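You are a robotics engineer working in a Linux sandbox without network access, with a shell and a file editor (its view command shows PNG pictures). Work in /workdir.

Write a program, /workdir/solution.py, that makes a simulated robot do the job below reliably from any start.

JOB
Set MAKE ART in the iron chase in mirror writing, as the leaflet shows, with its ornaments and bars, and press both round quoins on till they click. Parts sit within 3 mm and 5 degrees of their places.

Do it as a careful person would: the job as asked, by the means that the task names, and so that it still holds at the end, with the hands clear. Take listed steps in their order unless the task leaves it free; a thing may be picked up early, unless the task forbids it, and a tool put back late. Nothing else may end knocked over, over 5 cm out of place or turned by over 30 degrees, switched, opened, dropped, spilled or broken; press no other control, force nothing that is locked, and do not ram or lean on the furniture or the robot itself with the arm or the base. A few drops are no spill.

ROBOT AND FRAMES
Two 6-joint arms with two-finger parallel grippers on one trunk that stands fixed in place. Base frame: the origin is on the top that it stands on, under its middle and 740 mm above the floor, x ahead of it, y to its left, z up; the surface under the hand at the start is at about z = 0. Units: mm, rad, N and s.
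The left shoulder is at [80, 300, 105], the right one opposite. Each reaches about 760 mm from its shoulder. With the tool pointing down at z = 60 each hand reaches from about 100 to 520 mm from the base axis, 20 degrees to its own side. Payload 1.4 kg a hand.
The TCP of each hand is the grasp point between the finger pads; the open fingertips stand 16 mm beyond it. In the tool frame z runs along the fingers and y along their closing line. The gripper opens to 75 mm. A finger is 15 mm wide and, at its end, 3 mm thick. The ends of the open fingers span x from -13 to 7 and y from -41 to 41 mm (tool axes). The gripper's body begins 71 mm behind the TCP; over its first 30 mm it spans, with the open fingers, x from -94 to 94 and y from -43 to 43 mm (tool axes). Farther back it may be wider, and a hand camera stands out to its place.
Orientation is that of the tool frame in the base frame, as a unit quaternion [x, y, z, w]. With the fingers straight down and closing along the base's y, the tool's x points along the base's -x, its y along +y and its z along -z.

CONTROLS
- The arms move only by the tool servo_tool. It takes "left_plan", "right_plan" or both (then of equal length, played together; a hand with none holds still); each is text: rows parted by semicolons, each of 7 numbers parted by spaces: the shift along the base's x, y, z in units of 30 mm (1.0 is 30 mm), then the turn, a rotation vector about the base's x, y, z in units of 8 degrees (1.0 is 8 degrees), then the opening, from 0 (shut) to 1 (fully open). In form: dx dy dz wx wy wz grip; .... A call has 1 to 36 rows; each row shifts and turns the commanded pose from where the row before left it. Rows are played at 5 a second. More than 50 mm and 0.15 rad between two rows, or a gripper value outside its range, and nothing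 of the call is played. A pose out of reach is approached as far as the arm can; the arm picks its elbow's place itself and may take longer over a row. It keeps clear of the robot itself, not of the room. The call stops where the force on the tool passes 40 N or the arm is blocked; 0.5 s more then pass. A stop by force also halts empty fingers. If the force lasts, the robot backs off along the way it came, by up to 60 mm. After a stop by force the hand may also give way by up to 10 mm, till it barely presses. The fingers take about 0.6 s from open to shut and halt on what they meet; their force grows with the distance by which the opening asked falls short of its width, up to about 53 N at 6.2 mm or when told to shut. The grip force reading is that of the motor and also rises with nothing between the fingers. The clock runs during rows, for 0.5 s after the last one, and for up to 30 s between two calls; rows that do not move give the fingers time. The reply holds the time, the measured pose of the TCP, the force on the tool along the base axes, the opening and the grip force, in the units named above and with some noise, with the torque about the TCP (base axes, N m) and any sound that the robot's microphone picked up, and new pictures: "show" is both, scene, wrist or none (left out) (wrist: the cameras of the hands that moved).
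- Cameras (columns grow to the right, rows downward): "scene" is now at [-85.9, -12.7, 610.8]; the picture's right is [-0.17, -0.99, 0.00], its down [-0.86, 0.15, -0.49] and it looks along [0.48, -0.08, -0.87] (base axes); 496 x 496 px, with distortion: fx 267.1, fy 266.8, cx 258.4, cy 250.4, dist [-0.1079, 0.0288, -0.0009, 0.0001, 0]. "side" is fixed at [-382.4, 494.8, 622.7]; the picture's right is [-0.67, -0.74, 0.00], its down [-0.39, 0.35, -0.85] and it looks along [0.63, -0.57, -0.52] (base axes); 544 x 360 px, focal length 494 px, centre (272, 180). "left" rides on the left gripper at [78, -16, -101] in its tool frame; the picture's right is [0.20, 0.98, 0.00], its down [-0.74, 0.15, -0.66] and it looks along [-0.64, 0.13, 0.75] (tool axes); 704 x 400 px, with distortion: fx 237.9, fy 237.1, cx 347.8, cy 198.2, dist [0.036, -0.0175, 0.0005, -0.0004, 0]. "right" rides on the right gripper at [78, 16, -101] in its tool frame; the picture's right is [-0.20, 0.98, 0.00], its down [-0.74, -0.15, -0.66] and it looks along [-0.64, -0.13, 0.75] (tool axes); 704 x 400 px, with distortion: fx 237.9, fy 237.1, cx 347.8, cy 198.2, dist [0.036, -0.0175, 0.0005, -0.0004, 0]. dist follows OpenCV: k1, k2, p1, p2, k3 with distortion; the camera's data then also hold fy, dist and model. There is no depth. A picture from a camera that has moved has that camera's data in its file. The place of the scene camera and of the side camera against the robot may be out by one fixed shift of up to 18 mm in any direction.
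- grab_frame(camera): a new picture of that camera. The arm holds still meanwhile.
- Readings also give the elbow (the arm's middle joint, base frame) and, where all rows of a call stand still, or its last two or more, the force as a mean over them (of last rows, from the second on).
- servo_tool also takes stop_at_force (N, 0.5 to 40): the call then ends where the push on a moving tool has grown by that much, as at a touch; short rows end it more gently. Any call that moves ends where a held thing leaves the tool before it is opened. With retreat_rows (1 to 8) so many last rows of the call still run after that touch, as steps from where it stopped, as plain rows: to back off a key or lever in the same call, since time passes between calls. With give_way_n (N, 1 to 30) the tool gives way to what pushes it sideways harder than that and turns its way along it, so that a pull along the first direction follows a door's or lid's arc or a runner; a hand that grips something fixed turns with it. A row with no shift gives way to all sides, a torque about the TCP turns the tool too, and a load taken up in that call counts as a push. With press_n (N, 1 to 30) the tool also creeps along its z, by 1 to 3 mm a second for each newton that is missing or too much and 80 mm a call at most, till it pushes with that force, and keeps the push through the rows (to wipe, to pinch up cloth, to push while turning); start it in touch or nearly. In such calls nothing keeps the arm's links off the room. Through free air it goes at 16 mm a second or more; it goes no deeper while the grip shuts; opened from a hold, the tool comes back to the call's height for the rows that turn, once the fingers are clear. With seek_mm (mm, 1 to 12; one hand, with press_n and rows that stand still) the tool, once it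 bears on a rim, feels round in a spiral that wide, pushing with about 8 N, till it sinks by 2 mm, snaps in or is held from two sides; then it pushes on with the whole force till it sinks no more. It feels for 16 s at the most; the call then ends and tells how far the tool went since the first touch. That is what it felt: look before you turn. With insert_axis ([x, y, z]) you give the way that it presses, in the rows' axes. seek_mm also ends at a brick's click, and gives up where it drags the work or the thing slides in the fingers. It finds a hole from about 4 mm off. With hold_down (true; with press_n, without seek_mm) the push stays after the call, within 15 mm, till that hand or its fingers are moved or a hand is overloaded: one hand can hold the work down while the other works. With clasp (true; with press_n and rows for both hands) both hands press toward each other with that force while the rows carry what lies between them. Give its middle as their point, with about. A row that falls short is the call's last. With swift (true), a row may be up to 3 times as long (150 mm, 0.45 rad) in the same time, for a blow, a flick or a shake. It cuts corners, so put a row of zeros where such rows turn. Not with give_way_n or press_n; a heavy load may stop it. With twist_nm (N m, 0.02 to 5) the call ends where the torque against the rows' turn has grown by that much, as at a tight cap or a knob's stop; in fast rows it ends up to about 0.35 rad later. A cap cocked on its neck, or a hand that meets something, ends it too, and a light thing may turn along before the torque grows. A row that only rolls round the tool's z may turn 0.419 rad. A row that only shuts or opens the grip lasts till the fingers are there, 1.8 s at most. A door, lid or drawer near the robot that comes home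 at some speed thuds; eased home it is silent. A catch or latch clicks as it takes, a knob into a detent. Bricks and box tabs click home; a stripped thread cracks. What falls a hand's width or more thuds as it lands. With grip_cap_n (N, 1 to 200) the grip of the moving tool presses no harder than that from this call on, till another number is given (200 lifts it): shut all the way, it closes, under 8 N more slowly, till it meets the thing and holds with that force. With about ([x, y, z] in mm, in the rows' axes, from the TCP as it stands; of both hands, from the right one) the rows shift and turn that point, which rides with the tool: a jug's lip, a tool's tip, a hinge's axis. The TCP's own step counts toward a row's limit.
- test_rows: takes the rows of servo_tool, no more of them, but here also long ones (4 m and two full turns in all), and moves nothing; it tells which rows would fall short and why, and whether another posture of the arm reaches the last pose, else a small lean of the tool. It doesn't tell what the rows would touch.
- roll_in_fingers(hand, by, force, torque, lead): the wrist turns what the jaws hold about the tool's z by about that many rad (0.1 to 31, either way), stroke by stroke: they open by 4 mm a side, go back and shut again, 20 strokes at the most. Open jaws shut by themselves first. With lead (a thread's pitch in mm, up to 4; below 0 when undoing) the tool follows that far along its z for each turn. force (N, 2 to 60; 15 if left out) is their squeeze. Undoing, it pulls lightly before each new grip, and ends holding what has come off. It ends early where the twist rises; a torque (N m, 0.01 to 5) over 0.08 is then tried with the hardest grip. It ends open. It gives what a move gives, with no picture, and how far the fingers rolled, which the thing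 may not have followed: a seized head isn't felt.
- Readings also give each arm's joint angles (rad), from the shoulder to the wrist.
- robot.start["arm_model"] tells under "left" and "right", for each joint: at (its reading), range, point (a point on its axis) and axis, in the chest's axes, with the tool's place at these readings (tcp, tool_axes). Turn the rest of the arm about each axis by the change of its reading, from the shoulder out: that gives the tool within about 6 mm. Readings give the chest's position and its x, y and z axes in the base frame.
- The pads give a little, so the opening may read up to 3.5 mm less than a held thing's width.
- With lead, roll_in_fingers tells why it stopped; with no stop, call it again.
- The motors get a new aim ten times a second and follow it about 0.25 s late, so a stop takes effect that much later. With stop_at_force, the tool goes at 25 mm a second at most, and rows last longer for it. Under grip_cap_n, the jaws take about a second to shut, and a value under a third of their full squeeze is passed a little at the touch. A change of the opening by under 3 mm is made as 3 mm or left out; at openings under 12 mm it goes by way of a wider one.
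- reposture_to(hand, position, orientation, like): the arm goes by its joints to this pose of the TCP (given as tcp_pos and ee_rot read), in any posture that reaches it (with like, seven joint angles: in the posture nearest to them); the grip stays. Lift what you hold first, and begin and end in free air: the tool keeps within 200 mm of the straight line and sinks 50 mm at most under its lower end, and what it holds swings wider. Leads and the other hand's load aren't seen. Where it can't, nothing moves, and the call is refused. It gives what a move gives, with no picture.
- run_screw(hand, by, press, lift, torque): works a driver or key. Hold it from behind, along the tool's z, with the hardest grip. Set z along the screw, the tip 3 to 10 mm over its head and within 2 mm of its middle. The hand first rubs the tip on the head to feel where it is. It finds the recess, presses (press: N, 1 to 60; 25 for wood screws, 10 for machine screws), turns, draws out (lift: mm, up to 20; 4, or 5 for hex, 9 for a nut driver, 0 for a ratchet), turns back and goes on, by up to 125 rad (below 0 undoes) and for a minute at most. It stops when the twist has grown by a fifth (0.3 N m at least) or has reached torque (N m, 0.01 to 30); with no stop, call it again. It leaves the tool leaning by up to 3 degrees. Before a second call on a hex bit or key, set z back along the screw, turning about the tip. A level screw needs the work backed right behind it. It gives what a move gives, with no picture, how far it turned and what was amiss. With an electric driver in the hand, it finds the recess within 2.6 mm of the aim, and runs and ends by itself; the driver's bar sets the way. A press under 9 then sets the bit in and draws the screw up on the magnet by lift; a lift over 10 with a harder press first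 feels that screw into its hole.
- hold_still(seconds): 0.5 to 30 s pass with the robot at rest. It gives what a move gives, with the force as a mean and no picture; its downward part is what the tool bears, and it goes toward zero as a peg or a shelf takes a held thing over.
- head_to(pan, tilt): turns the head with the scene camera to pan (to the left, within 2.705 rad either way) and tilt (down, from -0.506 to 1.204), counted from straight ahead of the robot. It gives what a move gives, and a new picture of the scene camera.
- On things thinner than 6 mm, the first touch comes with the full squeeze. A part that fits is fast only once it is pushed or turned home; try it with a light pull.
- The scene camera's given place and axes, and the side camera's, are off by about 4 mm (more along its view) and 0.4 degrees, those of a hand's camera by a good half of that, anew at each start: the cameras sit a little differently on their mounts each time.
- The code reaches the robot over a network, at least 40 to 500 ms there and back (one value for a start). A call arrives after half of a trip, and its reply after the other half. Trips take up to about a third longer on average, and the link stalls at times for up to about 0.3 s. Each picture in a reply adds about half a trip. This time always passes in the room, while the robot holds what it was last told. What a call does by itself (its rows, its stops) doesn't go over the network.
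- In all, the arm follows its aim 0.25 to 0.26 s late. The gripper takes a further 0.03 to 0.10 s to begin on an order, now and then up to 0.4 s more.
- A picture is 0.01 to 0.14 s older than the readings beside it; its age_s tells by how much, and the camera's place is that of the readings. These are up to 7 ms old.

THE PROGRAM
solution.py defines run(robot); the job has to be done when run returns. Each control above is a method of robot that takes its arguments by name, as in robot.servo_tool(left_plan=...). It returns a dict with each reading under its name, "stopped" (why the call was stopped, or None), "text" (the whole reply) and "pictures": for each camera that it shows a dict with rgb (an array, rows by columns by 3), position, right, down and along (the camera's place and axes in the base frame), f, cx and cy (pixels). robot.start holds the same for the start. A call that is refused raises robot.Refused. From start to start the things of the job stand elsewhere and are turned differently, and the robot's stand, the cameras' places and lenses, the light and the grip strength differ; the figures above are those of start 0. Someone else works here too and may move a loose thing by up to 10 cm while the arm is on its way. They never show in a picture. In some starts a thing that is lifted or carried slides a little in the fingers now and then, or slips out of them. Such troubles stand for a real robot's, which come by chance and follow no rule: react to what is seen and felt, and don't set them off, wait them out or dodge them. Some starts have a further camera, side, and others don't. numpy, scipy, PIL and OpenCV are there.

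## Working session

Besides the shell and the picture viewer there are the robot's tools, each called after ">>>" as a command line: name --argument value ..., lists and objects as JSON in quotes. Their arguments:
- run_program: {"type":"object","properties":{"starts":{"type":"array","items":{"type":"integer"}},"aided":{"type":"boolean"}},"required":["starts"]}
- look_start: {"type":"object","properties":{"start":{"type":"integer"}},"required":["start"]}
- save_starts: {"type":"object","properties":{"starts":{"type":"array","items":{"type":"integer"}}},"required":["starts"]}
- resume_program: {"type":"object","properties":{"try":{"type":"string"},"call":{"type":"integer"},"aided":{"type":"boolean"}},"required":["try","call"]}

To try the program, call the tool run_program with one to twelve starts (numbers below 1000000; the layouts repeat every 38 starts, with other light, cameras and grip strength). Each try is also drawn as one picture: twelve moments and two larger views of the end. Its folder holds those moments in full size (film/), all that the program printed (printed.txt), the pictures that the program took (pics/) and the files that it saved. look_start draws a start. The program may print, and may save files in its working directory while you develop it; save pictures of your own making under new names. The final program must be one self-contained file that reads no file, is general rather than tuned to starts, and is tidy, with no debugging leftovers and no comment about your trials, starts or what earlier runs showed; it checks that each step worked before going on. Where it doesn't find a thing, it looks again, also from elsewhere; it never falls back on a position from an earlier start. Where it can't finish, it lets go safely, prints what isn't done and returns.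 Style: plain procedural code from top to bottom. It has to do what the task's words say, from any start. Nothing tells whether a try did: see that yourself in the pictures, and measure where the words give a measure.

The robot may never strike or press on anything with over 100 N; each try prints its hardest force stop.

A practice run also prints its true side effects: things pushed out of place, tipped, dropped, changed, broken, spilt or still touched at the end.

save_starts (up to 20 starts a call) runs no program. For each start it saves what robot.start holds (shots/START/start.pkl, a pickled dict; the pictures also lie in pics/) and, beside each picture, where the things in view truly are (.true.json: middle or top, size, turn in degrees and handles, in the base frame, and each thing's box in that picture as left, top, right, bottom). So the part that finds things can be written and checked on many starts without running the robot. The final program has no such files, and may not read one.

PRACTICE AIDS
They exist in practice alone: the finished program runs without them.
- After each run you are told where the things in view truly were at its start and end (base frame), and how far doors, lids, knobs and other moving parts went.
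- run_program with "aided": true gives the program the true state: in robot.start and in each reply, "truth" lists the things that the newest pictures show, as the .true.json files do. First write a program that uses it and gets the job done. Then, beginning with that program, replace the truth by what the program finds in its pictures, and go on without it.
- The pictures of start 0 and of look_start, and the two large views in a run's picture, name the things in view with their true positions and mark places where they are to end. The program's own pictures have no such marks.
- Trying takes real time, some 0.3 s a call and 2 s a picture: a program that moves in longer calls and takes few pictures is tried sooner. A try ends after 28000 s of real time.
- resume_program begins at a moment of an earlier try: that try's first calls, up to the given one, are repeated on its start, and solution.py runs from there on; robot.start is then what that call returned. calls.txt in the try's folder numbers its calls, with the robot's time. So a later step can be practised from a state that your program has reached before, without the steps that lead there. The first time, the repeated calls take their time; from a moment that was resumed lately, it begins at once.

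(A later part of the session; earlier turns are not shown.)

```bash
cd /workdir && cat src/30_edges.py src/40_room.py
```

```text
# ---------------------------------------------------------------- fitting a thing's edges to a picture

def view_of(picture):
    U, _, Vt = np.linalg.svd(np.array([picture['right'], picture['down'], picture['along']]).T)
    K = np.array([[picture['f'], 0, picture['cx']], [0, picture.get('fy', picture['f']), picture['cy']], [0, 0, 1]])
    rgb = picture['rgb'].astype(np.float32)
    return Record(pose=frame(U @ Vt, picture['position']), K=K, rgb=rgb, free=np.ones(rgb.shape[:2], np.uint8),
                  dist=np.array(picture.get('dist', np.zeros(5)), float))


def pixels(view, points):
    """Pixel places of points given in the camera's frame."""
    depth = np.maximum(points[..., 2], 1e-3)
    x, y = points[..., 0] / depth, points[..., 1] / depth
    k1, k2, p1, p2, k3 = view.dist
    r = np.minimum(x * x + y * y, 3.6)
    u, v = x * k + 2 * p1 * x * y + p2 * (r + 2 * x * x), y * k + 2 * p2 * x * y + p1 * (r + 2 * y * y)
    return np.clip(np.stack([view.K[0, 0] * u + view.K[0, 2], view.K[1, 1] * v + view.K[1, 2]], -1), -9999, 9999)


def sample(image, uv, how=cv2.INTER_LINEAR):
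    uv = uv.astype(np.float32)
    return cv2.remap(image, uv[..., 0], uv[..., 1], how, borderValue=0)


def line(a, b, step, trim=1.5):
    """Rows of point and direction along an edge."""
    a, b = np.array(a, float), np.array(b, float)
    length = np.linalg.norm(b - a)
    count = max(1, int(round((length - 2 * trim) / step)))
    places = trim + (length - 2 * trim) * (np.arange(count) + .5) / count
    return np.c_[a + places[:, None] * (b - a) / length, np.tile((b - a) / length, (count, 1))]


def corners(x, y, z):
    return [(x, y, z), (-x, y, z), (-x, -y, z), (x, -y, z)]


def outline(points, step):
    return np.vstack([line(a, b, step) for a, b in zip(points, points[1:] + points[:1])
                      if np.linalg.norm(np.subtract(a, b)) > 3.5])


def circle(x, y, z, radius, count):
    a = np.arange(count) * 2 * np.pi / count
    return np.c_[x + radius * np.cos(a), y + radius * np.sin(a), 0 * a + z, -np.sin(a), np.cos(a), 0 * a]


def glyph_mask(kind):
    """The glyph on a grid of 0.2 mm that spans 60 mm."""
    return cv2.fillPoly(np.zeros((301, 301), np.uint8),
                        [np.rint((np.array(p) + 30) * 5).astype(np.int32) for p in GLYPHS[kind]], 1)


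def edges_of(kind, eye):
    """The edges of a thing that an eye sees, both in the thing's frame."""
    if kind == 'chase':
        edges = np.vstack([outline(corners(*OUTER, WALL_TOP), 3), outline(corners(*OUTER, 0), 12),
                           outline(corners(*INNER, WALL_TOP), 3)])
        return edges[~hidden(eye, edges[:, :3], chase_boxes(np.eye(4)))]
    x, y, z = np.array(SIZE[kind]) * (.5, .5, 1)
    if kind == 'quoin':
        toward, spread = np.arctan2(eye[1], eye[0]), np.arccos(min(1., x / np.hypot(*eye[:2])))
        top, foot = circle(0, 0, z - .3, x - .15, 48), circle(0, 0, 0, x, 16)
        flanks = [line((x * np.cos(a), x * np.sin(a), 5), (x * np.cos(a), x * np.sin(a), z), 1.5)
                  for a in (toward - spread, toward + spread)]
        return np.vstack([top, foot[foot[:, :2] @ eye[:2] > x * x]] + flanks)
    step = 2 if kind in GLYPHS else 2.5
    top, foot = corners(x, y, z), corners(x, y, 0)
    edges = np.vstack([outline(top, step), outline(foot, step)] + [line(a, b, step) for a, b in zip(top, foot)])
    edges = edges[~hidden(eye, edges[:, :3], [part_box(kind, np.eye(4))])]
    if kind not in GLYPHS:
        return edges
    glyph = np.vstack([outline([(*p, GLYPH_TOP) for p in shape], step) for shape in GLYPHS[kind]])
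    glyph[(eye[0] - glyph[:, 0]) * glyph[:, 4] > (eye[1] - glyph[:, 1]) * glyph[:, 3], 2] = z
    outward = np.r_[np.full(len(edges), -1.2), np.full(len(glyph), 1.2)][:, None]
    edges, mask = np.vstack([edges, glyph]), glyph_mask(kind)
    beside = edges[:, :2] + outward * np.c_[edges[:, 4], -edges[:, 3]]
    covered = np.zeros(len(edges), bool)
    for height in np.linspace(z, GLYPH_TOP, 3):
        on_ray = beside + (eye[:2] - beside) * np.maximum(height - edges[:, 2:3], 0) / (eye[2] - edges[:, 2:3])
        cell = np.clip(np.rint((on_ray + 30) * 5).astype(int), 0, 300)
        covered |= (mask[cell[:, 1], cell[:, 0]] > 0) & (edges[:, 2] > z - .1)
    return edges[~covered]


def finger_edges(opening):
    edges = []
    for side in (-1, 1):
        p = FINGER * (1, side, 1) + (0, side * opening / 2, 0)
        edges += [line(p[0], p[1], 1, 2), line(p[1], p[2], 1, .8), line(p[3], p[4], 1, .8),
                  line(p[4], p[5], 1.5, 2), line(p[5], p[6], 1.5, 2)]
    return np.vstack(edges)


def mask_gripper(view, mount, opening):
    """Marks the gripper's own pixels as not free."""
    hulls = [np.array([(x, y, z) for x, z in ((11, -58), (-60, -58), (11, -150), (-60, -150)) for y in (-45, 45)])]
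    for side in (-1, 1):
        tip = np.vstack([FINGER[1:6], [(6.5, 0, -12.5), (-29, 0, -12.5), (-29, 5, -12.5)]])
        root = np.array([(6.5, 0, -12.5), (6.5, 7.5, -12.5), (-29, 0, -12.5), (8, 26, -52), (8, 26, -75),
                         (8, 0, -75), (-70, 0, -58), (-60, 26, -75)])
        hulls += [p * (1, side, 1) + (0, side * opening / 2, 0) for p in (tip, root)]
    for hull in hulls:
        uv = np.rint(pixels(view, apply(inv(mount), hull))).astype(np.int32)
        cv2.fillConvexPoly(view.free, cv2.convexHull(uv), 0)
    view.free = cv2.erode(view.free, np.ones((5, 5), np.uint8))


def probe_edges(view, pose, edges, reach):
    """For each edge point: how a twist of the pose moves it across its edge, and the contrast along that way."""
    points = edges[:, :3]
    uv = pixels(view, apply(pose, points))
    tangent = pixels(view, apply(pose, points + edges[:, 3:])) - uv
    tangent /= np.linalg.norm(tangent, axis=1, keepdims=True) + 1e-9
    normal = tangent[:, ::-1] * (1, -1)
    steps = np.diag([1e-2] * 3 + [1e-4] * 3)
    slopes = np.stack([((pixels(view, apply(nudged(pose, s), points)) - uv) * normal).sum(1) / s.sum()
                       for s in steps], 1)
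    across = np.arange(-reach - 3, reach + 3.01, .5)
    grid = uv[:, None] + across[None, :, None] * normal[:, None]
    colours = np.mean([sample(view.rgb, grid + s * tangent[:, None], cv2.INTER_CUBIC)
                       for s in (-1.5, -.5, .5, 1.5)], 0)
    inside = ((grid > 4) & (grid < np.array(view.free.shape[::-1]) - 5)).all(2)
    free = (sample(view.free, grid, cv2.INTER_NEAREST) > 0) & inside & (apply(pose, points)[:, 2:] > 20)
    change = 2 * np.linalg.norm(gaussian_filter1d(colours, 1.6, axis=1, order=1), axis=2)
    contrast = free * change / (np.linalg.norm(gaussian_filter1d(colours, 3, axis=1), axis=2) + 40)
    return slopes, across[6:-6], contrast[:, 6:-6], free[:, 6:-6]


def fit_edges(view, guess, doubt, visible):
    """Fits a pose in the camera's frame. doubt is the covariance of the guess; visible(pose) gives the edges."""
    scales = np.linalg.cholesky(doubt + 1e-12 * np.eye(6))
    u, random = np.zeros(6), np.random.default_rng(0)
    failed = Record(pose=guess, twist=np.zeros(6), doubt=doubt, share=0., count=0)
    for spread in (1, .4, .15):
        pose = nudged(guess, scales @ u)
        edges = visible(pose)
        if len(edges) < 8:
            return failed
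        slopes, _, _, free = probe_edges(view, pose, edges, 4)
        if free.any(1).sum() < 8:
            return failed
        reach = 3 * spread * np.percentile(np.linalg.norm(slopes @ scales, axis=1)[free.any(1)], 80)
        if reach < 2:
            break
        reach = int(np.clip(reach, 4, 70))
        slopes, across, contrast, free = probe_edges(view, pose, edges, reach)
        used = free.any(1)
        A, contrast, free = slopes[used] @ scales, contrast[used], free[used]
        peaks = np.clip((contrast * (contrast >= maximum_filter1d(contrast, 5, axis=1)) - .008) / .04, 0, 1)
        mean, cov = np.zeros(6), np.eye(6) * spread ** 2
        for _ in range(9):
            tries = np.vstack([mean, random.multivariate_normal(mean, cov, 2000)])
            blur = max(2., .4 * np.sqrt(np.median(((A @ cov) * A).sum(1))))
            reward = np.where(free, np.minimum(gaussian_filter1d(peaks, blur, axis=1) * blur * 2.507, 1), .3)
            cell = np.clip(np.rint((tries @ A.T + reach) * 2).astype(int), 0, len(across) - 1)
            score = reward[np.arange(len(A)), cell].sum(1) - .5 * ((tries + u) ** 2).sum(1)
            best = tries[np.argsort(-score)[:50]]
            mean, cov = best[:16].mean(0), 1.3 * np.cov(best.T) + 1e-8 * np.eye(6)
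        u = u + mean
    for reach, noise in ((4, 1.5), (3, 1.), (2, .6), (2, .4)):
        pose = nudged(guess, scales @ u)
        edges = visible(pose)
        if len(edges) < 8:
            return failed
        slopes, across, contrast, free = probe_edges(view, pose, edges, reach)
        A, middle = slopes @ scales, contrast[:, 1:-1]
        is_peak = (middle > contrast[:, :-2]) & (middle >= contrast[:, 2:]) & free[:, :-2] & free[:, 2:]
        merit = is_peak * np.minimum(middle, .08) * np.exp(-(across[1:-1] / reach) ** 2)
        k, i = merit.argmax(1) + 1, np.arange(len(A))
        before, peak, after = contrast[i, k - 1], contrast[i, k], contrast[i, k + 1]
        found = across[k] + np.clip(.25 * (before - after) / np.minimum(before - 2 * peak + after, -1e-9), -1, 1)
        trust, step = np.clip((peak - .008) / .04, 0, 1) * (merit.max(1) > 0), np.zeros(6)
        for _ in range(5):
            weight = trust / (1 + ((found - A @ step) / noise) ** 2) ** 2
            information = (A.T * weight) @ A + np.eye(6)
            step = np.linalg.solve(information, (A.T * weight) @ found - u)
        u = u + step
    count = int(((np.abs(found - A @ step) < 1) & (trust > .1)).sum())
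    return Record(pose=nudged(guess, scales @ u), twist=scales @ u, count=count,
                  doubt=scales @ np.linalg.inv(information) @ scales.T,
                  share=count / max(1, free[:, len(across) // 2].sum()))


def fit_thing(view, kind, guess, doubt, covers=()):
    """Fits a thing's pose in the base frame; covers are boxes in the frame of the guess that may hide it."""
    to_camera = inv(view.pose) @ guess

    def visible(pose):
        edges = edges_of(kind, inv(pose)[:3, 3])
        if kind == 'chase':
            return edges[~hidden(inv(pose)[:3, 3], edges[:, :3], covers)]
        return edges[~hidden(inv(to_camera)[:3, 3], apply(inv(to_camera) @ pose, edges[:, :3]), covers)]

    fit = fit_edges(view, to_camera, doubt, visible)
    fit.pose = view.pose @ fit.pose
    return fit


def spread_of(*sigmas):
    return np.diag(np.square(sigmas))


# ---------------------------------------------------------------- room for the hand

def finger_points(opening):
    """Points all over both fingers, in the tool's frame."""
    points = []
    for height in (0, 2, 4, 7, 10, 13, 16, 19, 23, 28, 36, 46, 58, 70):
        thick = np.interp(height, (0, 28.5, 62, 70), (3, 7.5, 21.4, 26))
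        back = np.interp(height, (0, 8, 49, 75), (-2, -11, -47, -70))
        for x in np.linspace(back, 6.5, int(min((6.5 - back) / 4, 6)) + 2):
            points += [(x, side * (opening / 2 + depth), 16 - height) for side in (-1, 1) for depth in (0, thick)]
    return np.array(points)


def hand_balls(hand, opening):
    """The hand and wrist as rows of centre and radius, in the tool's frame."""
    fingers = finger_points(opening)
    body = [(x, y, -87, 20) for x in (-74, -52, -30, -8) for y in (-44, -22, 0, 22, 44)]
    body += [(-44, 0, z, 42) for z in (-130, -165, -200, -240)]
    body += [(*MOUNT[hand][1], 18), (50, MOUNT[hand][1][1], -110, 14), (20, MOUNT[hand][1][1], -115, 14)]
    return np.vstack([np.c_[fingers, np.zeros(len(fingers))], body])


def part_balls(kind, pose):
    """Points on a part's lower and upper rim, as balls without radius."""
    x, y, z = np.array(SIZE[kind]) * (.5, .5, 1)
    rims = [circle(0, 0, h, x, 16) if kind == 'quoin' else outline(corners(x, y, h), 4) for h in (0, z)]
    points = np.vstack([rim[:, :3] for rim in rims] + ([] if kind == 'quoin' else [corners(x, y, 0)]))
    return np.c_[apply(pose, points), np.zeros(len(points))]


def clearance(poses, balls, boxes):
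    """The least distance between the boxes and the balls, carried to each of the poses."""
    points = np.vstack([apply(T, balls[:, :3]) for T in poses])
    radii = np.tile(balls[:, 3], len(poses))
    least = np.inf
    for into, low, high in boxes:
        local = apply(into, points)
        beyond = np.maximum(low - local, local - high)
        distance = np.linalg.norm(np.maximum(beyond, 0), axis=1) + np.minimum(beyond.max(1), 0)
        least = min(least, (distance - radii).min())
    return least


def lowest(pose, balls):
    return (apply(pose, balls[:, :3])[:, 2] - balls[:, 3]).min()


def robot_boxes():
    """The mast of the head and the feet of the arms."""
    boxes = [box(flat(0, 0, yaw), (-52, -52, 0), (52, 22, 60)) for yaw in np.arange(8) * np.pi / 4]
    boxes.append(box(frame(rot([0, -.28, 0]), (0, 0, 40)), (-32, -32, 0), (32, 32, 600)))
    for hand in HANDS:
        foot = shift(*BASE[hand][:2], 0)
        boxes += [box(foot, (-52, -52, 0), (52, 52, 150)), box(foot, (-42, -105, 0), (42, 105, 22))]
    return boxes


def pose_of(job, part):
    return part.pose if part.seat is None else job.chase @ part.seat


def obstacles(job, near=None, without=None):
    """Boxes for all that the hand must not meet; with near, small things far from that point are left out."""
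    boxes = job.furniture + robot_boxes() + chase_boxes(job.chase)[:4]
    boxes += [box(job.chase, (x - 3, y - 3, 0), (x + 3, y + 3, PIN_TOP)) for x, y in PINS]
    for part in job.parts:
        if part is without or part.held:
            continue
        pose = pose_of(job, part)
        if near is None or np.linalg.norm(pose[:2, 3] - near[:2]) < 220:
            into, low, high = part_box(part.kind, pose)
            boxes.append((into, low, high + (0, 0, 1.5 if part.kind in GLYPHS else 0)))
    return boxes


def reachable(job, arm, poses, margin=.04):
    return joint_room(ik(arm.hand, np.array(poses)) - job.belief[arm.slots]) > margin


def raised(pose, by):
    return shift(0, 0, by) @ pose
```

```bash
cd /workdir && cat src/50_move.py src/60_look.py
```

```text
# ---------------------------------------------------------------- moving an arm

def read_joints(hand, reply):
    return ik(hand, frame(Rotation.from_quat(reply[hand + '_ee_rot']).as_matrix(), reply[hand + '_tcp_pos']))


def new_arm(hand, reply):
    """q is the joints' reading and aim their command. slack tells where each joint lies in its band of
    friction, from -1 to 1; play is what the links lag behind the reading."""
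    q, first = read_joints(hand, reply), 6 * HANDS.index(hand)
    return Record(hand=hand, slots=slice(first, first + 6), q=q, aim=q.copy(), slack=np.zeros(6), play=np.zeros(6),
                  mount=frame(rot(MOUNT[hand][0]), MOUNT[hand][1]), opening=reply[hand + '_opening'],
                  asked=reply[hand + '_opening'], load=None, parked=False)


def true_joints(job, arm):
    return arm.q + job.belief[arm.slots] + arm.play


def tool_pose(job, arm):
    return fk(arm.hand, true_joints(job, arm))


def send(job, arm, commands, still=2, **options):
    """Plays one row for each of the joint commands, then rows that stand still, and takes the readings."""
    commands = list(commands) + [commands[-1] if len(commands) else arm.aim] * still
    while commands:
        batch, commands = commands[:36], commands[36:]
        poses = [fk(arm.hand, q) for q in [arm.aim] + batch]
        rows = [np.r_[(b[:3, 3] - a[:3, 3]) / 30, np.degrees(turn_of(b[:3, :3] @ a[:3, :3].T)) / 8, arm.asked / 75]
                for a, b in zip(poses, poses[1:])]
        plan = '; '.join(' '.join('%.5f' % value for value in row) for row in rows)
        reply = job.robot.servo_tool(**{arm.hand + '_plan': plan}, **options)
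        q = read_joints(arm.hand, reply)
        arm.slack = arm.slack + (batch[-1] - arm.aim - q + arm.q) / FRICTION
        arm.play = np.clip(arm.play - q + arm.q, -BACKLASH, BACKLASH)
        arm.q, arm.aim, arm.opening, arm.parked = q, batch[-1], reply[arm.hand + '_opening'], False
        trace('send', job, arm, reply)  #D
        if reply['stopped']:
            arm.aim, arm.slack = q, np.zeros(6)
            break
    return reply


def follow(job, arm, path, ease_off=True):
    """Takes the arm through true joint angles, with commands that make up for friction and backlash.
    ease_off first takes back what the command lies beyond something that the hand has met."""
    here, play, slack = true_joints(job, arm), arm.play, arm.slack
    command, commands = arm.aim, []
    if ease_off:
        command, slack = command + FRICTION * (np.clip(slack, -1, 1) - slack), np.clip(slack, -1, 1)
    for q in path:
        moving, way = np.abs(q - here) > (.0006, .0006, .001, .002, .002, .003), np.sign(q - here)
        new_slack = np.where(moving & (way * slack < 1), way, slack)
        new_play = np.where(moving, -way * BACKLASH, play)
        command = command + .9 * (FRICTION * (new_slack - slack) + play - new_play)
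        if not commands:
            commands.append(command)
        command = command + (q - here) * moving
        commands.append(command)
        here, slack, play = np.where(moving, q, here), new_slack, new_play
    return send(job, arm, commands)


def runs_free(arm, before):
    """Notes that the hand touches nothing, so that each joint that moved lies at the end of its band."""
    moved = arm.q - before
    arm.slack = np.where(np.abs(moved) > (.001, .001, .0015, .003, .003, .003), np.sign(moved),
                         np.clip(arm.slack, -1, 1))
    arm.aim = arm.q + np.clip(arm.aim - arm.q, -3 * FRICTION, 3 * FRICTION)


def glide(job, arm, goal, step=8., ease_off=True):
    """Moves the tool in a straight line, by so many mm a row."""
    start = tool_pose(job, arm)
    way, turn = goal[:3, 3] - start[:3, 3], turn_of(goal[:3, :3] @ start[:3, :3].T)
    count = int(max(np.linalg.norm(way) / step, np.linalg.norm(turn) / .06)) + 1
    poses = [frame(rot(turn * k / count) @ start[:3, :3], start[:3, 3] + way * k / count) for k in range(1, count + 1)]
    return follow(job, arm, ik(arm.hand, np.array(poses)), ease_off)


def miss(job, arm, goal):
    """How far the fingertips are from a pose, in mm; a turn counts as it shows 50 mm away."""
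    off = twist_between(goal @ shift(0, 0, 10), tool_pose(job, arm) @ shift(0, 0, 10))
    return max(np.linalg.norm(off[:3]), 50 * np.linalg.norm(off[3:]))


def settle(job, arm, goal, within=.8):
    """Moves the tool to a pose and corrects it by the readings. Tells whether it got there or met something."""
    misses, before = [miss(job, arm, goal)], arm.q
    while misses[-1] > within and len(misses) < 5:
        before = arm.q
        glide(job, arm, goal, ease_off=len(misses) == 1)
        misses.append(miss(job, arm, goal))
        if len(misses) > 2 and misses[-1] > max(3, .75 * misses[-2]):
            break
    arrived = misses[-1] < within + 1.2
    if arrived:
        runs_free(arm, before)
    trace('settle', job, arm, np.array(misses), within)  #D
    return arrived


def set_opening(job, arm, opening):
    arm.asked = float(np.clip(opening, 0, 75))
    return send(job, arm, [], still=4)


def balls_of(arm):
    balls = hand_balls(arm.hand, max(arm.opening, arm.asked))
    return balls if arm.load is None else np.vstack([balls, part_balls(arm.load.kind, arm.load.in_hand)])


def swing(hand, start, goal, balls):
    """Poses from start to goal, even in the joints and in the height of the hand's lowest point."""
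    q0, q1 = ik(hand, start), ik(hand, goal)
    coarse = [fk(hand, q) for q in np.linspace(q0, q1, 7)]
    need = max(max(np.linalg.norm(d[:3]) / 30, np.linalg.norm(d[3:]) / .115)
               for d in map(twist_between, coarse, coarse[1:]))
    count = int(6 * need) + 1
    heights = np.linspace(lowest(start, balls), lowest(goal, balls), count + 1)
    poses = [fk(hand, q) for q in np.linspace(q0, q1, count + 1)]
    return [raised(T, height - lowest(T, balls)) for T, height in zip(poses, heights)][1:]


def drawn_in(hand, pose, balls, radius, height):
    """The pose pulled toward the arm's foot, with the hand's lowest point at a height."""
    wrist = apply(pose, (-44, 0, -166.3)) - BASE[hand]
    inward = wrist[:2] * min(0, radius / np.linalg.norm(wrist[:2]) - 1)
    return shift(*inward, height - lowest(pose, balls)) @ pose


def travel(job, arm, goal):
    """Moves the hand over the things on the table and round the tall ones. Tells whether it got there."""
    start, balls, boxes = tool_pose(job, arm), balls_of(arm), obstacles(job)
    need = min(8., clearance([start], balls, boxes) - 1, clearance([goal], balls, boxes) - 1)
    routes = [[]] + [[drawn_in(arm.hand, T, balls, radius, height) for T in ends]
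                     for height in (45, 80, 130) for radius in (600, 380, 320, 260, 200)
                     for ends in ([start], [goal], [start, goal])]
    best, path = -np.inf, None
    for route in routes:
        stops = [start] + route + [goal]
        poses = [T for a, b in zip(stops, stops[1:]) for T in swing(arm.hand, a, b, balls)]
        if reachable(job, arm, poses, -.01).all():
            room = clearance(poses, balls, boxes)
            if room > best:
                best, path = room, poses
            if room >= need:
                break
    trace('travel', job, arm, best, need, route)  #D
    if path is None or best < need - 6:
        return False
    joints = [true_joints(job, arm)] + list(ik(arm.hand, np.array(path)))
    eased = [q for a, b, first, last in zip(joints, joints[1:], [1] + [0] * len(path), [0] * (len(path) - 1) + [1])
             for q in ([(a + b) / 2, b] if first or last or far_apart(arm.hand, a, b) else [b])]
    before = arm.q
    arrived = not follow(job, arm, eased)['stopped'] and miss(job, arm, goal) < 15
    if arrived:
        runs_free(arm, before)
    return arrived


def far_apart(hand, a, b):
    step = twist_between(fk(hand, a), fk(hand, b))
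    return np.linalg.norm(step[:3]) > 34 or np.linalg.norm(step[3:]) > .12


def rise(job, arm, height=40.):
    """Lifts the hand straight up till its lowest point is at that height, as far as the arm reaches."""
    pose = tool_pose(job, arm)
    lift = height - lowest(pose, balls_of(arm))
    while lift > 2 and not reachable(job, arm, [raised(pose, lift)], 0)[0]:
        lift -= 2
    if lift > 2:
        settle(job, arm, raised(pose, lift), 4.)


def park(job, arm):
    """Folds an arm away to its own side."""
    if arm.parked:
        return
    rise(job, arm)
    side, balls = np.sign(BASE[arm.hand][1]), balls_of(arm)
    for yaw in side * np.array([.6, .9, .3, 1.2, 0]):
        goal = tool(BASE[arm.hand] + rot([0, 0, yaw]) @ (160, 0, 45), yaw)
        if clearance([goal], balls, obstacles(job)) > 20 and travel(job, arm, goal):
            arm.parked = True
            return
    raise GiveUp('the %s arm finds no way to its resting place' % arm.hand)


def use(job, hand):
    """The arm to work with, once the other one is out of the way."""
    park(job, job.arms[HANDS[1 - HANDS.index(hand)]])
    return job.arms[hand]


# ---------------------------------------------------------------- looking, and learning the arms' errors from it
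# job.belief holds the offsets of both arms' joints, the error of the scene camera's pose, and x, y and turn of
# the chase; job.doubt is its covariance. Each look at the chase improves both.

SCENE, CHASE = slice(12, 18), slice(18, 21)
FIRST_DOUBT = np.r_[[.04, .015, .015, .04, .04, .04] * 2, [8, 8, 8, .006, .006, .006], [15, 15, .08]]
SLOP = spread_of(.6, .6, .6, .004, .004, .003)


def camera_pose(view, belief):
    if view.arm is None:
        return frame(rot(belief[SCENE][3:]) @ view.told[:3, :3], view.told[:3, 3] + belief[SCENE][:3])
    return fk(view.arm.hand, view.joints + belief[view.arm.slots]) @ view.arm.mount


def look(job, arm):
    reply = send(job, arm, [], still=1, show='wrist')
    view = view_of(reply['pictures'][arm.hand])
    view.arm, view.joints = arm, arm.q + arm.play
    view.pose = camera_pose(view, job.belief)
    mask_gripper(view, arm.mount, arm.opening + (0 if arm.load is None else 2))
    trace('look', job, arm, view, reply)  #D
    return view


def scene_view(job, reply):
    view = view_of(reply['pictures']['scene'])
    view.arm, view.told = None, view.pose
    view.pose = camera_pose(view, job.belief)
    trace('look', job, None, view, reply)  #D
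    return view


def find_mount(job, arm):
    """Measures where the hand's camera sits, from the fingers in its picture."""
    for opening in (75, 55, 65):
        set_opening(job, arm, opening)
        view = view_of(job.robot.grab_frame(camera=arm.hand)['pictures'][arm.hand])
        edges = finger_edges(arm.opening)
        fit = fit_edges(view, inv(arm.mount), spread_of(2.5, 2, 2.5, .002, .002, .002), lambda pose: edges)
        if fit.share > .7:
            arm.mount = inv(fit.pose)
            return
    raise GiveUp('the %s camera does not show its fingers' % arm.hand)


def belief_slopes(job, view, pose_for):
    """How the pose of a thing, as this camera sees it, changes with the belief."""
    seen = inv(camera_pose(view, job.belief)) @ pose_for(job.belief)
    steps = np.diag(FIRST_DOUBT * 1e-3)
    return np.stack([twist_between(seen, inv(camera_pose(view, job.belief + s)) @ pose_for(job.belief + s)) / s.sum()
                     for s in steps], 1)


def covers_for(job, view, pose, without=None):
    """The parts that may hide a thing at that pose, as boxes in its frame."""
    covers = []
    for part in job.parts:
        if part is not without and (not part.held or view.arm is not None and part is view.arm.load):
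            at = view.pose @ inv(view.arm.mount) @ part.in_hand if part.held else pose_of(job, part)
            if np.linalg.norm(at[:2, 3] - pose[:2, 3]) < 200:
                into, low, high = part_box(part.kind, inv(pose) @ at)
                covers.append((into, low - (.3, .3, 0), high + (.3, .3, 1.5)))
    return covers


def see_chase(job, view):
    """Measures the chase in a picture and learns from it. Tells whether it was there."""
    slopes = belief_slopes(job, view, lambda belief: flat(*belief[CHASE]))
    doubt = slopes @ job.doubt @ slopes.T + SLOP
    guess = flat(*job.belief[CHASE])
    fit = fit_thing(view, 'chase', guess, doubt, covers_for(job, view, job.chase))
    trace('fit', job, view, 'chase', fit, doubt)  #D
    if fit.share < .5 or fit.count < 35:
        return False
    gain = job.doubt @ slopes.T @ np.linalg.inv(doubt)
    job.belief = job.belief + gain @ fit.twist
    job.doubt = job.doubt - gain @ (doubt - fit.doubt) @ gain.T
    seen = inv(view.pose) @ fit.pose
    view.pose = camera_pose(view, job.belief)
    job.chase = view.pose @ seen
    return True


def chase_may_have_moved(job, by):
    job.doubt[CHASE, CHASE] += spread_of(by, by, by / 120)


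def see_loose(job, view, part, within):
    """Measures a part that lies on the table. Tells whether it was there."""
    slopes = belief_slopes(job, view, lambda belief: part.pose)
    doubt = slopes @ job.doubt @ slopes.T + spread_of(within, within, 1.2, .006, .006, within / 30)
    covers = covers_for(job, view, part.pose, part) + chase_boxes(inv(part.pose) @ job.chase)
    fit = fit_thing(view, part.kind, part.pose, doubt, covers)
    trace('fit', job, view, part.kind, fit, doubt)  #D
    if fit.share < .55 or fit.count < 20:
        return False
    part.pose = fit.pose
    return True


def see_seated(job, view, part, within):
    """Measures a part that lies in the chase, which was measured in the same picture."""
    guess = job.chase @ part.seat
    covers = covers_for(job, view, guess, part) + chase_boxes(inv(part.seat))[:4]
    doubt = spread_of(within, within, .25, .003, .003, within / max(SIZE[part.kind]) * 1.2)
    fit = fit_thing(view, part.kind, guess, doubt, covers)
    trace('fit', job, view, part.kind, fit, doubt)  #D
    if fit.share < .5 or fit.count < 15:
        return False
    part.seat = levelled(inv(job.chase) @ fit.pose, FLOOR)
    return True


def see_held(job, view, part):
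    """Measures how a part sits between the fingers."""
    hand = view.pose @ inv(view.arm.mount)
    to_part = np.kron(np.eye(2), part.in_hand[:3, :3].T)
    for doubt in (spread_of(1.5, .4, 1.5, .01, .03, .01), spread_of(5, .4, 5, .01, .15, .01)):
        fit = fit_thing(view, part.kind, hand @ part.in_hand, to_part @ doubt @ to_part.T)
        trace('fit', job, view, part.kind, fit, doubt)  #D
        if fit.share > .55 and fit.count >= 15:
            part.in_hand = inv(hand) @ fit.pose
            return True
    return False


def look_pose(job, arm, point, height=80., turn=0., ahead=15.):
    """A pose from which the hand's camera sees a point well, or None. turn is counted from straight outward."""
    outward = np.arctan2(*(point[:2] - BASE[arm.hand][:2])[::-1])
    options = sorted((abs(back + ahead) / 60 + 2 * abs(lean) + abs(other) + abs(up) / 50, back, lean, other, up)
                     for back in np.arange(-ahead - 40, 260, 20) for lean in (0, .2, .4) for up in (0, 50)
                     for other in (0, -.5, .5, -1, 1, -1.5, 1.5))
    poses = []
    for _, back, lean, other, up in options:
        yaw = outward + turn + other
        poses.append(tool((point[0] - back * np.cos(yaw), point[1] - back * np.sin(yaw), height + up), yaw, lean))
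    balls, boxes = hand_balls(arm.hand, 75), obstacles(job, point)
    for pose, fits in zip(poses, reachable(job, arm, poses, .06)):
        if fits and clearance([pose], balls, boxes) > 12:
            return pose
    return None


def look_at(job, arm, point, **how):
    """Takes the hand to where it sees a point, and looks. Gives None if it can't get there."""
    rise(job, arm)
    pose = look_pose(job, arm, point, **how)
    return look(job, arm) if pose is not None and travel(job, arm, pose) else None


def calibrate(job, arm):
    """Looks at the chase from several sides, which shows the offsets of the arm's joints."""
    good = 0
    for x, y, height, turn in ((0, 0, 150, 0), (0, 0, 90, 1.1), (0, 0, 90, -1.1), (-60, 0, 70, 0), (0, 60, 120, .5),
                               (0, -60, 70, -.5), (40, 0, 130, 0), (-40, 40, 160, -.8), (-40, -40, 160, .8)):
        view = look_at(job, arm, job.chase[:3, 3] + (x, y, 0), height=height, turn=turn, ahead=30)
        good += view is not None and see_chase(job, view)
        if good == 5:
            return
    if good < 2:
        raise GiveUp('the %s camera does not find the chase' % arm.hand)
```

```bash
cd /workdir && cat src/80_plan.py src/85_work.py dev/hooks.py dev/e1.py dev/lib.py
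```

```text
# ---------------------------------------------------------------- choosing grips

HOVER = 34.                    # how far over a grip or a place the hand stops to look
TIP_HEIGHT = {'long bar': 3.5, 'side bar': 3.5, 'quoin': 8.}   # of the fingertips over a part's underside; blocks: 7
SHUT = hand_balls('left', 0)[:len(finger_points(0))]


def grips_for(kind):
    """Ways to hold a part, cheapest first. pose is the tool's pose in the part's frame."""
    if kind == 'quoin':
        holds = [(yaw, 0.) for yaw in np.arange(16) * np.pi / 8]
    elif kind in GLYPHS:
        holds = [(yaw, 0.) for yaw in np.arange(4) * np.pi / 2]
    else:
        holds = [(yaw, along) for yaw in (0, np.pi) for along in (0, -22, 22, -34, 34, -46, 46)]
    grips = []
    for yaw, along in holds:
        for lean in np.radians((0, 8, 16, 24, 32, 40, -10, -20)):
            pose = tool((along, 0, 0), yaw, lean) @ shift(1.5, 0, -8)
            grips.append(Record(pose=raised(pose, TIP_HEIGHT.get(kind, 7.) - lowest(pose, SHUT)), lean=lean,
                                width=SIZE[kind][int(abs(np.cos(yaw)) > .5)],
                                cost=(lean / .25) ** 2 * (1 if lean > 0 else 2) + (along / 35) ** 2))
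    return sorted(grips, key=lambda grip: grip.cost)


def turns_of(kind):
    """The turns about the upright that leave a part as it was."""
    count = 16 if kind == 'quoin' else 2 if kind in HALF_TURN_ALIKE else 1
    return [flat(0, 0, 2 * np.pi * k / count) for k in range(count)]


def strain(job, arm, poses):
    """A cost for working at each pose: nothing with room in all joints, and infinite out of reach."""
    poses = np.array(poses)
    room = np.minimum(*[joint_room(ik(arm.hand, shift(0, 0, up) @ poses) - job.belief[arm.slots]) for up in (0, HOVER)])
    return np.where(room > .05, 3 * np.maximum(0, 1 - room / .3) ** 2, np.inf)


def room_on_way_down(pose, balls, boxes):
    return clearance([raised(pose, up) for up in (0, 6, 14, HOVER)], balls, boxes)


def opening_to_pick(job, arm, part, grip):
    """The widest useful opening with which the hand gets down to a part, or None."""
    pose = pose_of(job, part) @ grip.pose
    boxes = obstacles(job, pose[:3, 3], part)
    for extra, need in ((20, 6), (14, 4), (9, 2), (6, 1)):
        balls = hand_balls(arm.hand, grip.width + extra)
        if lowest(pose, balls[balls[:, 3] > 0]) > 6 and room_on_way_down(pose, balls, boxes) > need:
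            return grip.width + extra
    return None


def drop_for(job, arm, part, in_hand, width, seat):
    """Where to set a part down, short of its seat, so that it and the fingers have room. Gives seat and room."""
    goal = job.chase @ seat @ inv(in_hand)
    boxes = obstacles(job, goal[:3, 3], part)
    hand = hand_balls(arm.hand, width)
    if part.kind == 'quoin':
        return seat, room_on_way_down(goal, hand, boxes)
    balls = np.vstack([hand, part_balls(part.kind, in_hand)])
    balls = balls[(apply(goal, balls[:, :3])[:, 2] < 32) | (balls[:, 3] > 0)]
    boxes = [b for b in boxes if clearance([goal], balls, [b]) < 25]
    best = None
    for dx, dy in sorted(((x, y) for x in np.arange(3, 16) for y in np.arange(3, 16)), key=sum):
        drop = shift(-dx, -dy, 0) @ seat
        room = clearance([raised(job.chase @ drop @ inv(in_hand), up) for up in (0, 9)], balls, boxes)
        if best is None or room > best[1] + .1:
            best = drop, room
        if room > 2.8:
            break
    return best


def plan_direct(job, part, seat, hand_in_use, dearest=np.inf):
    """The cheapest way to take a part to its seat with one grip, or None."""
    options, grips, turns = [], grips_for(part.kind), turns_of(part.kind)
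    for arm in job.arms.values():
        picks = strain(job, arm, [pose_of(job, part) @ grip.pose for grip in grips])
        for turn in turns:
            places = strain(job, arm, [job.chase @ seat @ turn @ grip.pose for grip in grips])
            options += [(grip.cost + pick + place + .3 * (arm.hand != hand_in_use), arm, grip, turn)
                        for grip, pick, place in zip(grips, picks, places) if pick + place < np.inf]
    openings, drops = {}, {}
    for cost, arm, grip, turn in sorted(options, key=lambda option: option[0]):
        if cost > dearest:
            break
        if (arm.hand, id(grip)) not in openings:
            openings[arm.hand, id(grip)] = opening_to_pick(job, arm, part, grip)
        if openings[arm.hand, id(grip)] is None:
            continue
        key = arm.hand, (turn @ grip.pose).round(2).tobytes()
        if key not in drops:
            drops[key] = drop_for(job, arm, part, inv(grip.pose), grip.width, seat @ turn)[1]
        if drops[key] > 1.5:
            return Record(arm=arm, grip=grip, opening=openings[arm.hand, id(grip)], seat=seat @ turn, spot=None,
                          cost=cost)
    return None


def plan_push(job, part, axis, travel_by, hand_in_use):
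    """A pose of the shut fingers behind a part in the chase, for pushing it along the chase's x (0) or y (1)."""
    way = np.eye(3)[axis]
    size = np.array(SIZE[part.kind], float)
    own = int(abs(part.seat[axis, 1]) > .7)
    inward = np.sign(part.seat[axis, own]) * np.eye(3)[own]
    top, options = FLOOR + size[2], []
    for yaw, cost in ((90, 0), (-90, 0), (180, .5), (120, 1), (-120, 1), (150, 1.5), (-150, 1.5), (65, 2), (-65, 2)):
        for lean in (0, .15, .3, .45, -.2):
            for side in (0, .15, -.15, .3, -.3):
                pose = tool((0, 0, 0), axis * np.pi / 2 + np.radians(yaw), lean, side)
                pose = raised(pose, top - 10 - lowest(pose, SHUT))
                points = apply(pose, SHUT[:, :3])
                front = (points @ way)[points[:, 2] < top + .5].max()
                tip = points[points[:, 2] < top - 7]
                if front - (tip @ way).max() > 3.5:
                    continue
                touch = tip.mean(0) * (1 - way) * (1, 1, 0) + front * way
                for along in (0, 17, -17, 27, -27) if size[1 - own] > 50 else (0,):
                    face = apply(part.seat, np.eye(3)[1 - own] * along - inward * size[own] / 2) * (1, 1, 0)
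                    options.append((cost + (lean / .25) ** 2 + (side / .15) ** 2 + abs(along) / 30,
                                    shift(*(face - touch)) @ pose))
    ranked = []
    for arm in job.arms.values():
        costs = sum(strain(job, arm, [job.chase @ shift(*(way * by)) @ pose for _, pose in options])
                    for by in (-5, travel_by + 6))
        ranked += [(cost + more / 2 + 1.5 * (arm.hand != hand_in_use), arm, pose)
                   for (cost, pose), more in zip(options, costs) if more < np.inf]
    boxes = obstacles(job, pose_of(job, part)[:3, 3], part)
    for _, arm, pose in sorted(ranked, key=lambda option: option[0]):
        balls = hand_balls(arm.hand, 0)
        if room_on_way_down(job.chase @ shift(*(way * -5)) @ pose, balls, boxes) > 2.5 and \
                clearance([job.chase @ shift(*(way * travel_by)) @ pose], balls, boxes) > 1:
            return arm, pose
    return None, None


# ---------------------------------------------------------------- picking, placing and pushing

def seat_of(place):
    return flat(*place[1:], FLOOR)


def pick(job, part, plan):
    """Grips a part and lifts it. Tells whether the hand holds it."""
    arm, grip = plan.arm, plan.grip
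    set_opening(job, arm, plan.opening)
    if not travel(job, arm, raised(pose_of(job, part) @ grip.pose, HOVER)):
        return False
    before = part.pose
    if not see_loose(job, look(job, arm), part, 2.):
        return False
    if part.kind == 'quoin':
        part.pose = part.pose @ flat(0, 0, yaw_of(inv(part.pose) @ before))
    goal = part.pose @ grip.pose
    settle(job, arm, raised(goal, 20), 1.5)
    if not settle(job, arm, goal, 1.):
        rise(job, arm)
        return False
    part.in_hand = inv(tool_pose(job, arm)) @ part.pose
    part.in_hand[1, 3] = inv(grip.pose)[1, 3]
    set_opening(job, arm, 0)
    if abs(arm.opening + 2 - grip.width) > 3.5:
        set_opening(job, arm, plan.opening)
        rise(job, arm)
        return False
    arm.load, part.held, part.seat = part, True, None
    settle(job, arm, raised(goal, HOVER + 6), 4.)
    return see_held(job, look(job, arm), part)


def place(job, arm, part, seat):
    width = arm.opening + 2
    drop, _ = drop_for(job, arm, part, part.in_hand, width, seat)
    travel(job, arm, raised(job.chase @ drop @ inv(part.in_hand), HOVER))
    for height in (26, 1):
        view = look(job, arm)
        see_chase(job, view)
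        see_held(job, view, part)
        goal = job.chase @ drop @ inv(part.in_hand)
        if not settle(job, arm, raised(goal, height)):
            raise GiveUp('blocked')
    view = look(job, arm)  #D
    see_chase(job, view)  #D
    see_held(job, view, part)  #D
    trace('say', job, 'low', twist_between(job.chase @ drop, tool_pose(job, arm) @ part.in_hand))  #D
    glide(job, arm, raised(goal, -1))
    set_opening(job, arm, width + 4)
    arm.load, part.held, part.seat = None, False, drop
    rise(job, arm, 38)


def measure_seated(job, arm, part, within):
    set_opening(job, arm, 75)
    view = look(job, arm)
    return see_chase(job, view) and see_seated(job, view, part, within)


def push(job, arm, part, seat, axis):
    gap = seat[axis, 3] - part.seat[axis, 3]
    arm, pose = plan_push(job, part, axis, gap, arm.hand)
    use(job, arm.hand)
    way = np.eye(3)[axis]
    arm.asked = 0.
    travel(job, arm, raised(job.chase @ shift(*(way * -5)) @ pose, 26))
    see_chase(job, look(job, arm))
    start = job.chase @ shift(*(way * -5)) @ pose
    if not (settle(job, arm, raised(start, 14), 1.2) and settle(job, arm, start, 1.2)):
        raise GiveUp('blocked push')
    glide(job, arm, job.chase @ shift(*(way * (gap + 6))) @ pose, 4)
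    trace('say', job, 'pushed', axis, gap, twist_between(job.chase @ shift(*(way * gap)) @ pose, tool_pose(job, arm)), (inv(job.chase) @ tool_pose(job, arm))[axis, 3] - pose[axis, 3])  #D
    glide(job, arm, job.chase @ shift(*(way * (gap - 6))) @ pose)
    rise(job, arm, 38)
    part.seat = shift(*(way * gap)) @ part.seat
    chase_may_have_moved(job, 1.)
    return arm


def tighten(job, arm, part, seat):
    for _ in range(5):
        ok = measure_seated(job, arm, part, 2.)
        gaps = seat[:2, 3] - part.seat[:2, 3]
        trace('say', job, 'gaps', part.kind, ok, gaps, np.degrees(yaw_of(inv(seat) @ part.seat)))  #D
        if not ok:
            raise GiveUp('not seen')
        if gaps.max() < .8:
            break
        arm = push(job, arm, part, seat, int(gaps.argmax()))
    return arm



import pickle, time
np.set_printoptions(suppress=True, linewidth=220, precision=2)
DEV = Record(log=open('trace.txt', 'w'), calls=0, pics=0, views=[], last=None, truth=None, t0=time.time(), t=0)
def say(*a):
    print('[%d %.0fs]' % (DEV.calls, DEV.t), *[round(x, 2) if isinstance(x, float) else x for x in a], file=DEV.log); DEV.log.flush()
class Spy:
    def __init__(self, robot): self.r = robot; self.start = robot.start; self.Refused = robot.Refused
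    def __getattr__(self, name):
        def call(**k):
            reply = getattr(self.r, name)(**k); DEV.calls += 1; DEV.t = reply.get('t', DEV.t); DEV.last = reply
            DEV.pics += len(reply.get('pictures') or {})
            if reply.get('truth'): DEV.truth = reply['truth']
            extra = [l for l in reply['text'].split('\n') if not l.startswith(('t:', 'taken', 'stops so far', 'left_', 'right_', 'chest', 'head pan', 'left joints allow', 'right joints allow'))]
            if extra or reply.get('stopped'): say('TEXT', name, reply.get('stopped'), extra)
            return reply
        return call
def trace(what, job, *a):
    if what == 'send':
        arm, r = a; h = arm.hand
        say('  send', h, tool_pose(job, arm)[:3, 3], 'lag', (1e3 * (arm.aim - arm.q)).round(0), 'sl', arm.slack.round(1), 'F', r.get(h + '_mean force'), 'open', r[h + '_opening'], r[h + '_grip_force'])
    elif what == 'settle': say(' settle', a[1], a[2])
    elif what == 'travel': say(' travel', a[0].hand, a[1], a[2], len(a[3]))
    elif what == 'look':
        a[1].call = DEV.pics; say(' look #%d' % DEV.pics, a[0].hand if a[0] else 'scene')
    elif what == 'fit':
        view, kind, fit, doubt = a
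        say(' fit', kind, 'share', fit.share, fit.count, 'd', fit.twist * [1, 1, 1, 1e3, 1e3, 1e3], 'sd', np.sqrt(np.diag(fit.doubt)) * [1, 1, 1, 1e3, 1e3, 1e3], 'at', fit.pose[:3, 3], np.degrees(yaw_of(fit.pose)))
        DEV.views.append(dict(call=view.call, kind=kind, K=view.K, dist=view.dist, cam=view.pose, pose=fit.pose, share=fit.share, hand=view.arm.hand if view.arm else 'scene'))
    elif what == 'state':
        pickle.dump({k: v for k, v in vars(job).items() if k != 'robot'}, open('state_%04d.pkl' % DEV.calls, 'wb')); say('STATE', *a)
        pickle.dump(DEV.views, open('views.pkl', 'wb'))
    else: say(*a)
NAMES = {'letter %s block' % k.lower(): k for k in 'MAKERT'}
NAMES.update({'diamond ornament block': 'diamond', 'tree ornament block': 'tree', 'long spacing bar': 'long bar', 'side bar': 'side bar', 'round quoin': 'quoin'})
def true_pose(t): return flat(t['centre'][0], t['centre'][1], np.radians(t['yaw']))

def start_job(robot):
    job = Record(robot=robot, arms={h: new_arm(h, robot.start) for h in HANDS}, belief=np.zeros(21), doubt=np.diag(FIRST_DOUBT ** 2), parts=[], furniture=[])
    def truth(T):
        for t in T:
            P = true_pose(t)
            if t['name'] == 'iron chase': job.chase = P; job.belief[CHASE] = P[0, 3], P[1, 3], yaw_of(P)
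            elif t['name'] in NAMES and not any(np.linalg.norm(p.pose[:2, 3] - P[:2, 3]) < 5 for p in job.parts):
                job.parts.append(Record(kind=NAMES[t['name']], pose=P, seat=None, held=False, place=None))
            elif 'leaflet' in t['name']:
                job.furniture = [box(P @ frame(rot([np.radians(63), 0, 0]), (0, -96.5, 0)), (-220, -10, -100), (220, 300, 8))]
    truth(robot.start['truth'])
    job.doubt[CHASE, CHASE] = spread_of(2, 2, .01)
    for arm in job.arms.values(): find_mount(job, arm)
    for arm in job.arms.values(): park(job, arm)
    r = robot.grab_frame(camera='scene'); truth(r['truth'])
    say([t['name'] for t in r['truth']])
    for h in HANDS:
        calibrate(job, use(job, h)); say('belief', job.belief[:12] * 1e3, job.belief[CHASE])
    return job
def run(robot):
    robot = Spy(robot)
    job = start_job(robot)
    try: work(job)
    except GiveUp as e: print('GIVEUP', e); say('GIVEUP', e)
    trace('state', job, 'end')
def work(job):
    hand = 'right'
    for pl in PLACES[:12]:
        trace('state', job, pl)
        seat = seat_of(pl)
        plans = [(p, plan_direct(job, p, seat, hand)) for p in job.parts if p.kind == pl[0] and p.seat is None]
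        plans = [x for x in plans if x[1]]
        if not plans: say('NO PLAN', pl); continue
        part, plan = min(plans, key=lambda x: x[1].cost)
        arm = use(job, plan.arm.hand); say('PLAN', pl, arm.hand, plan.grip.lean, plan.grip.width, plan.opening, plan.cost)
        rise(job, arm)
        if not pick(job, part, plan): say('PICK FAILED'); break
        place(job, arm, part, plan.seat)
        hand = tighten(job, arm, part, plan.seat).hand
    trace('state', job, 'end')
    print('done', DEV.calls, time.time() - DEV.t0)
import pickle,time,glob,sys,json,os
exec(''.join(open(f).read() for f in sorted(glob.glob('/workdir/src/*.py'))))
np.set_printoptions(suppress=True,linewidth=220,precision=2)
def trace(*a): pass
def pic(run,k): return sorted([f for f in glob.glob(f'/workdir/runs/{run}/pics/*.png') if not os.path.basename(f).startswith('000_')],key=lambda f:int(os.path.basename(f).split('_')[0]))[k-1]
def load_view(run,rec):
    f=pic(run,rec['call'])
    rgb=cv2.imread(f)[:,:,::-1].astype(np.float32)
    return Record(pose=rec['cam'],K=rec['K'],dist=rec['dist'],rgb=rgb,free=np.ones(rgb.shape[:2],np.uint8))
def draw(view,items,s=2):
    im=cv2.resize(view.rgb[:,:,::-1].astype(np.uint8),None,fx=s,fy=s,interpolation=cv2.INTER_CUBIC)
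    for kind,pose in items:
        T=inv(view.pose)@pose;E=edges_of(kind,inv(T)[:3,3])
        for p in pixels(view,apply(T,E[:,:3])): cv2.circle(im,tuple(np.rint((p+.5)*s-.5).astype(int).tolist()),1,(0,255,0),-1)
    return im
def show(run,calls,s=2,out='/workdir/v/a.png',cols=1,crop=None):
    V=pickle.load(open(f'/workdir/runs/{run}/views.pkl','rb'));ims=[]
    for c in calls:
        R=[r for r in V if r['call']==c]
        if R: im=draw(load_view(run,R[-1]),[(r['kind'],r['pose']) for r in R],s)
        else: im=cv2.resize(cv2.imread(pic(run,c)),None,fx=s,fy=s,interpolation=cv2.INTER_CUBIC)
        if crop: im=im[int(crop[1]*s):int(crop[3]*s),int(crop[0]*s):int(crop[2]*s)]
        ims.append(cv2.putText(np.ascontiguousarray(im),str(c),(5,22),0,.7,(0,0,255),2))
    H=max(i.shape[0] for i in ims);W=max(i.shape[1] for i in ims)
    ims=[cv2.copyMakeBorder(i,0,H-i.shape[0],0,W-i.shape[1],0) for i in ims]
    while len(ims)%cols: ims.append(ims[0]*0)
    cv2.imwrite(out,np.vstack([np.hstack(ims[i:i+cols]) for i in range(0,len(ims),cols)]))
```

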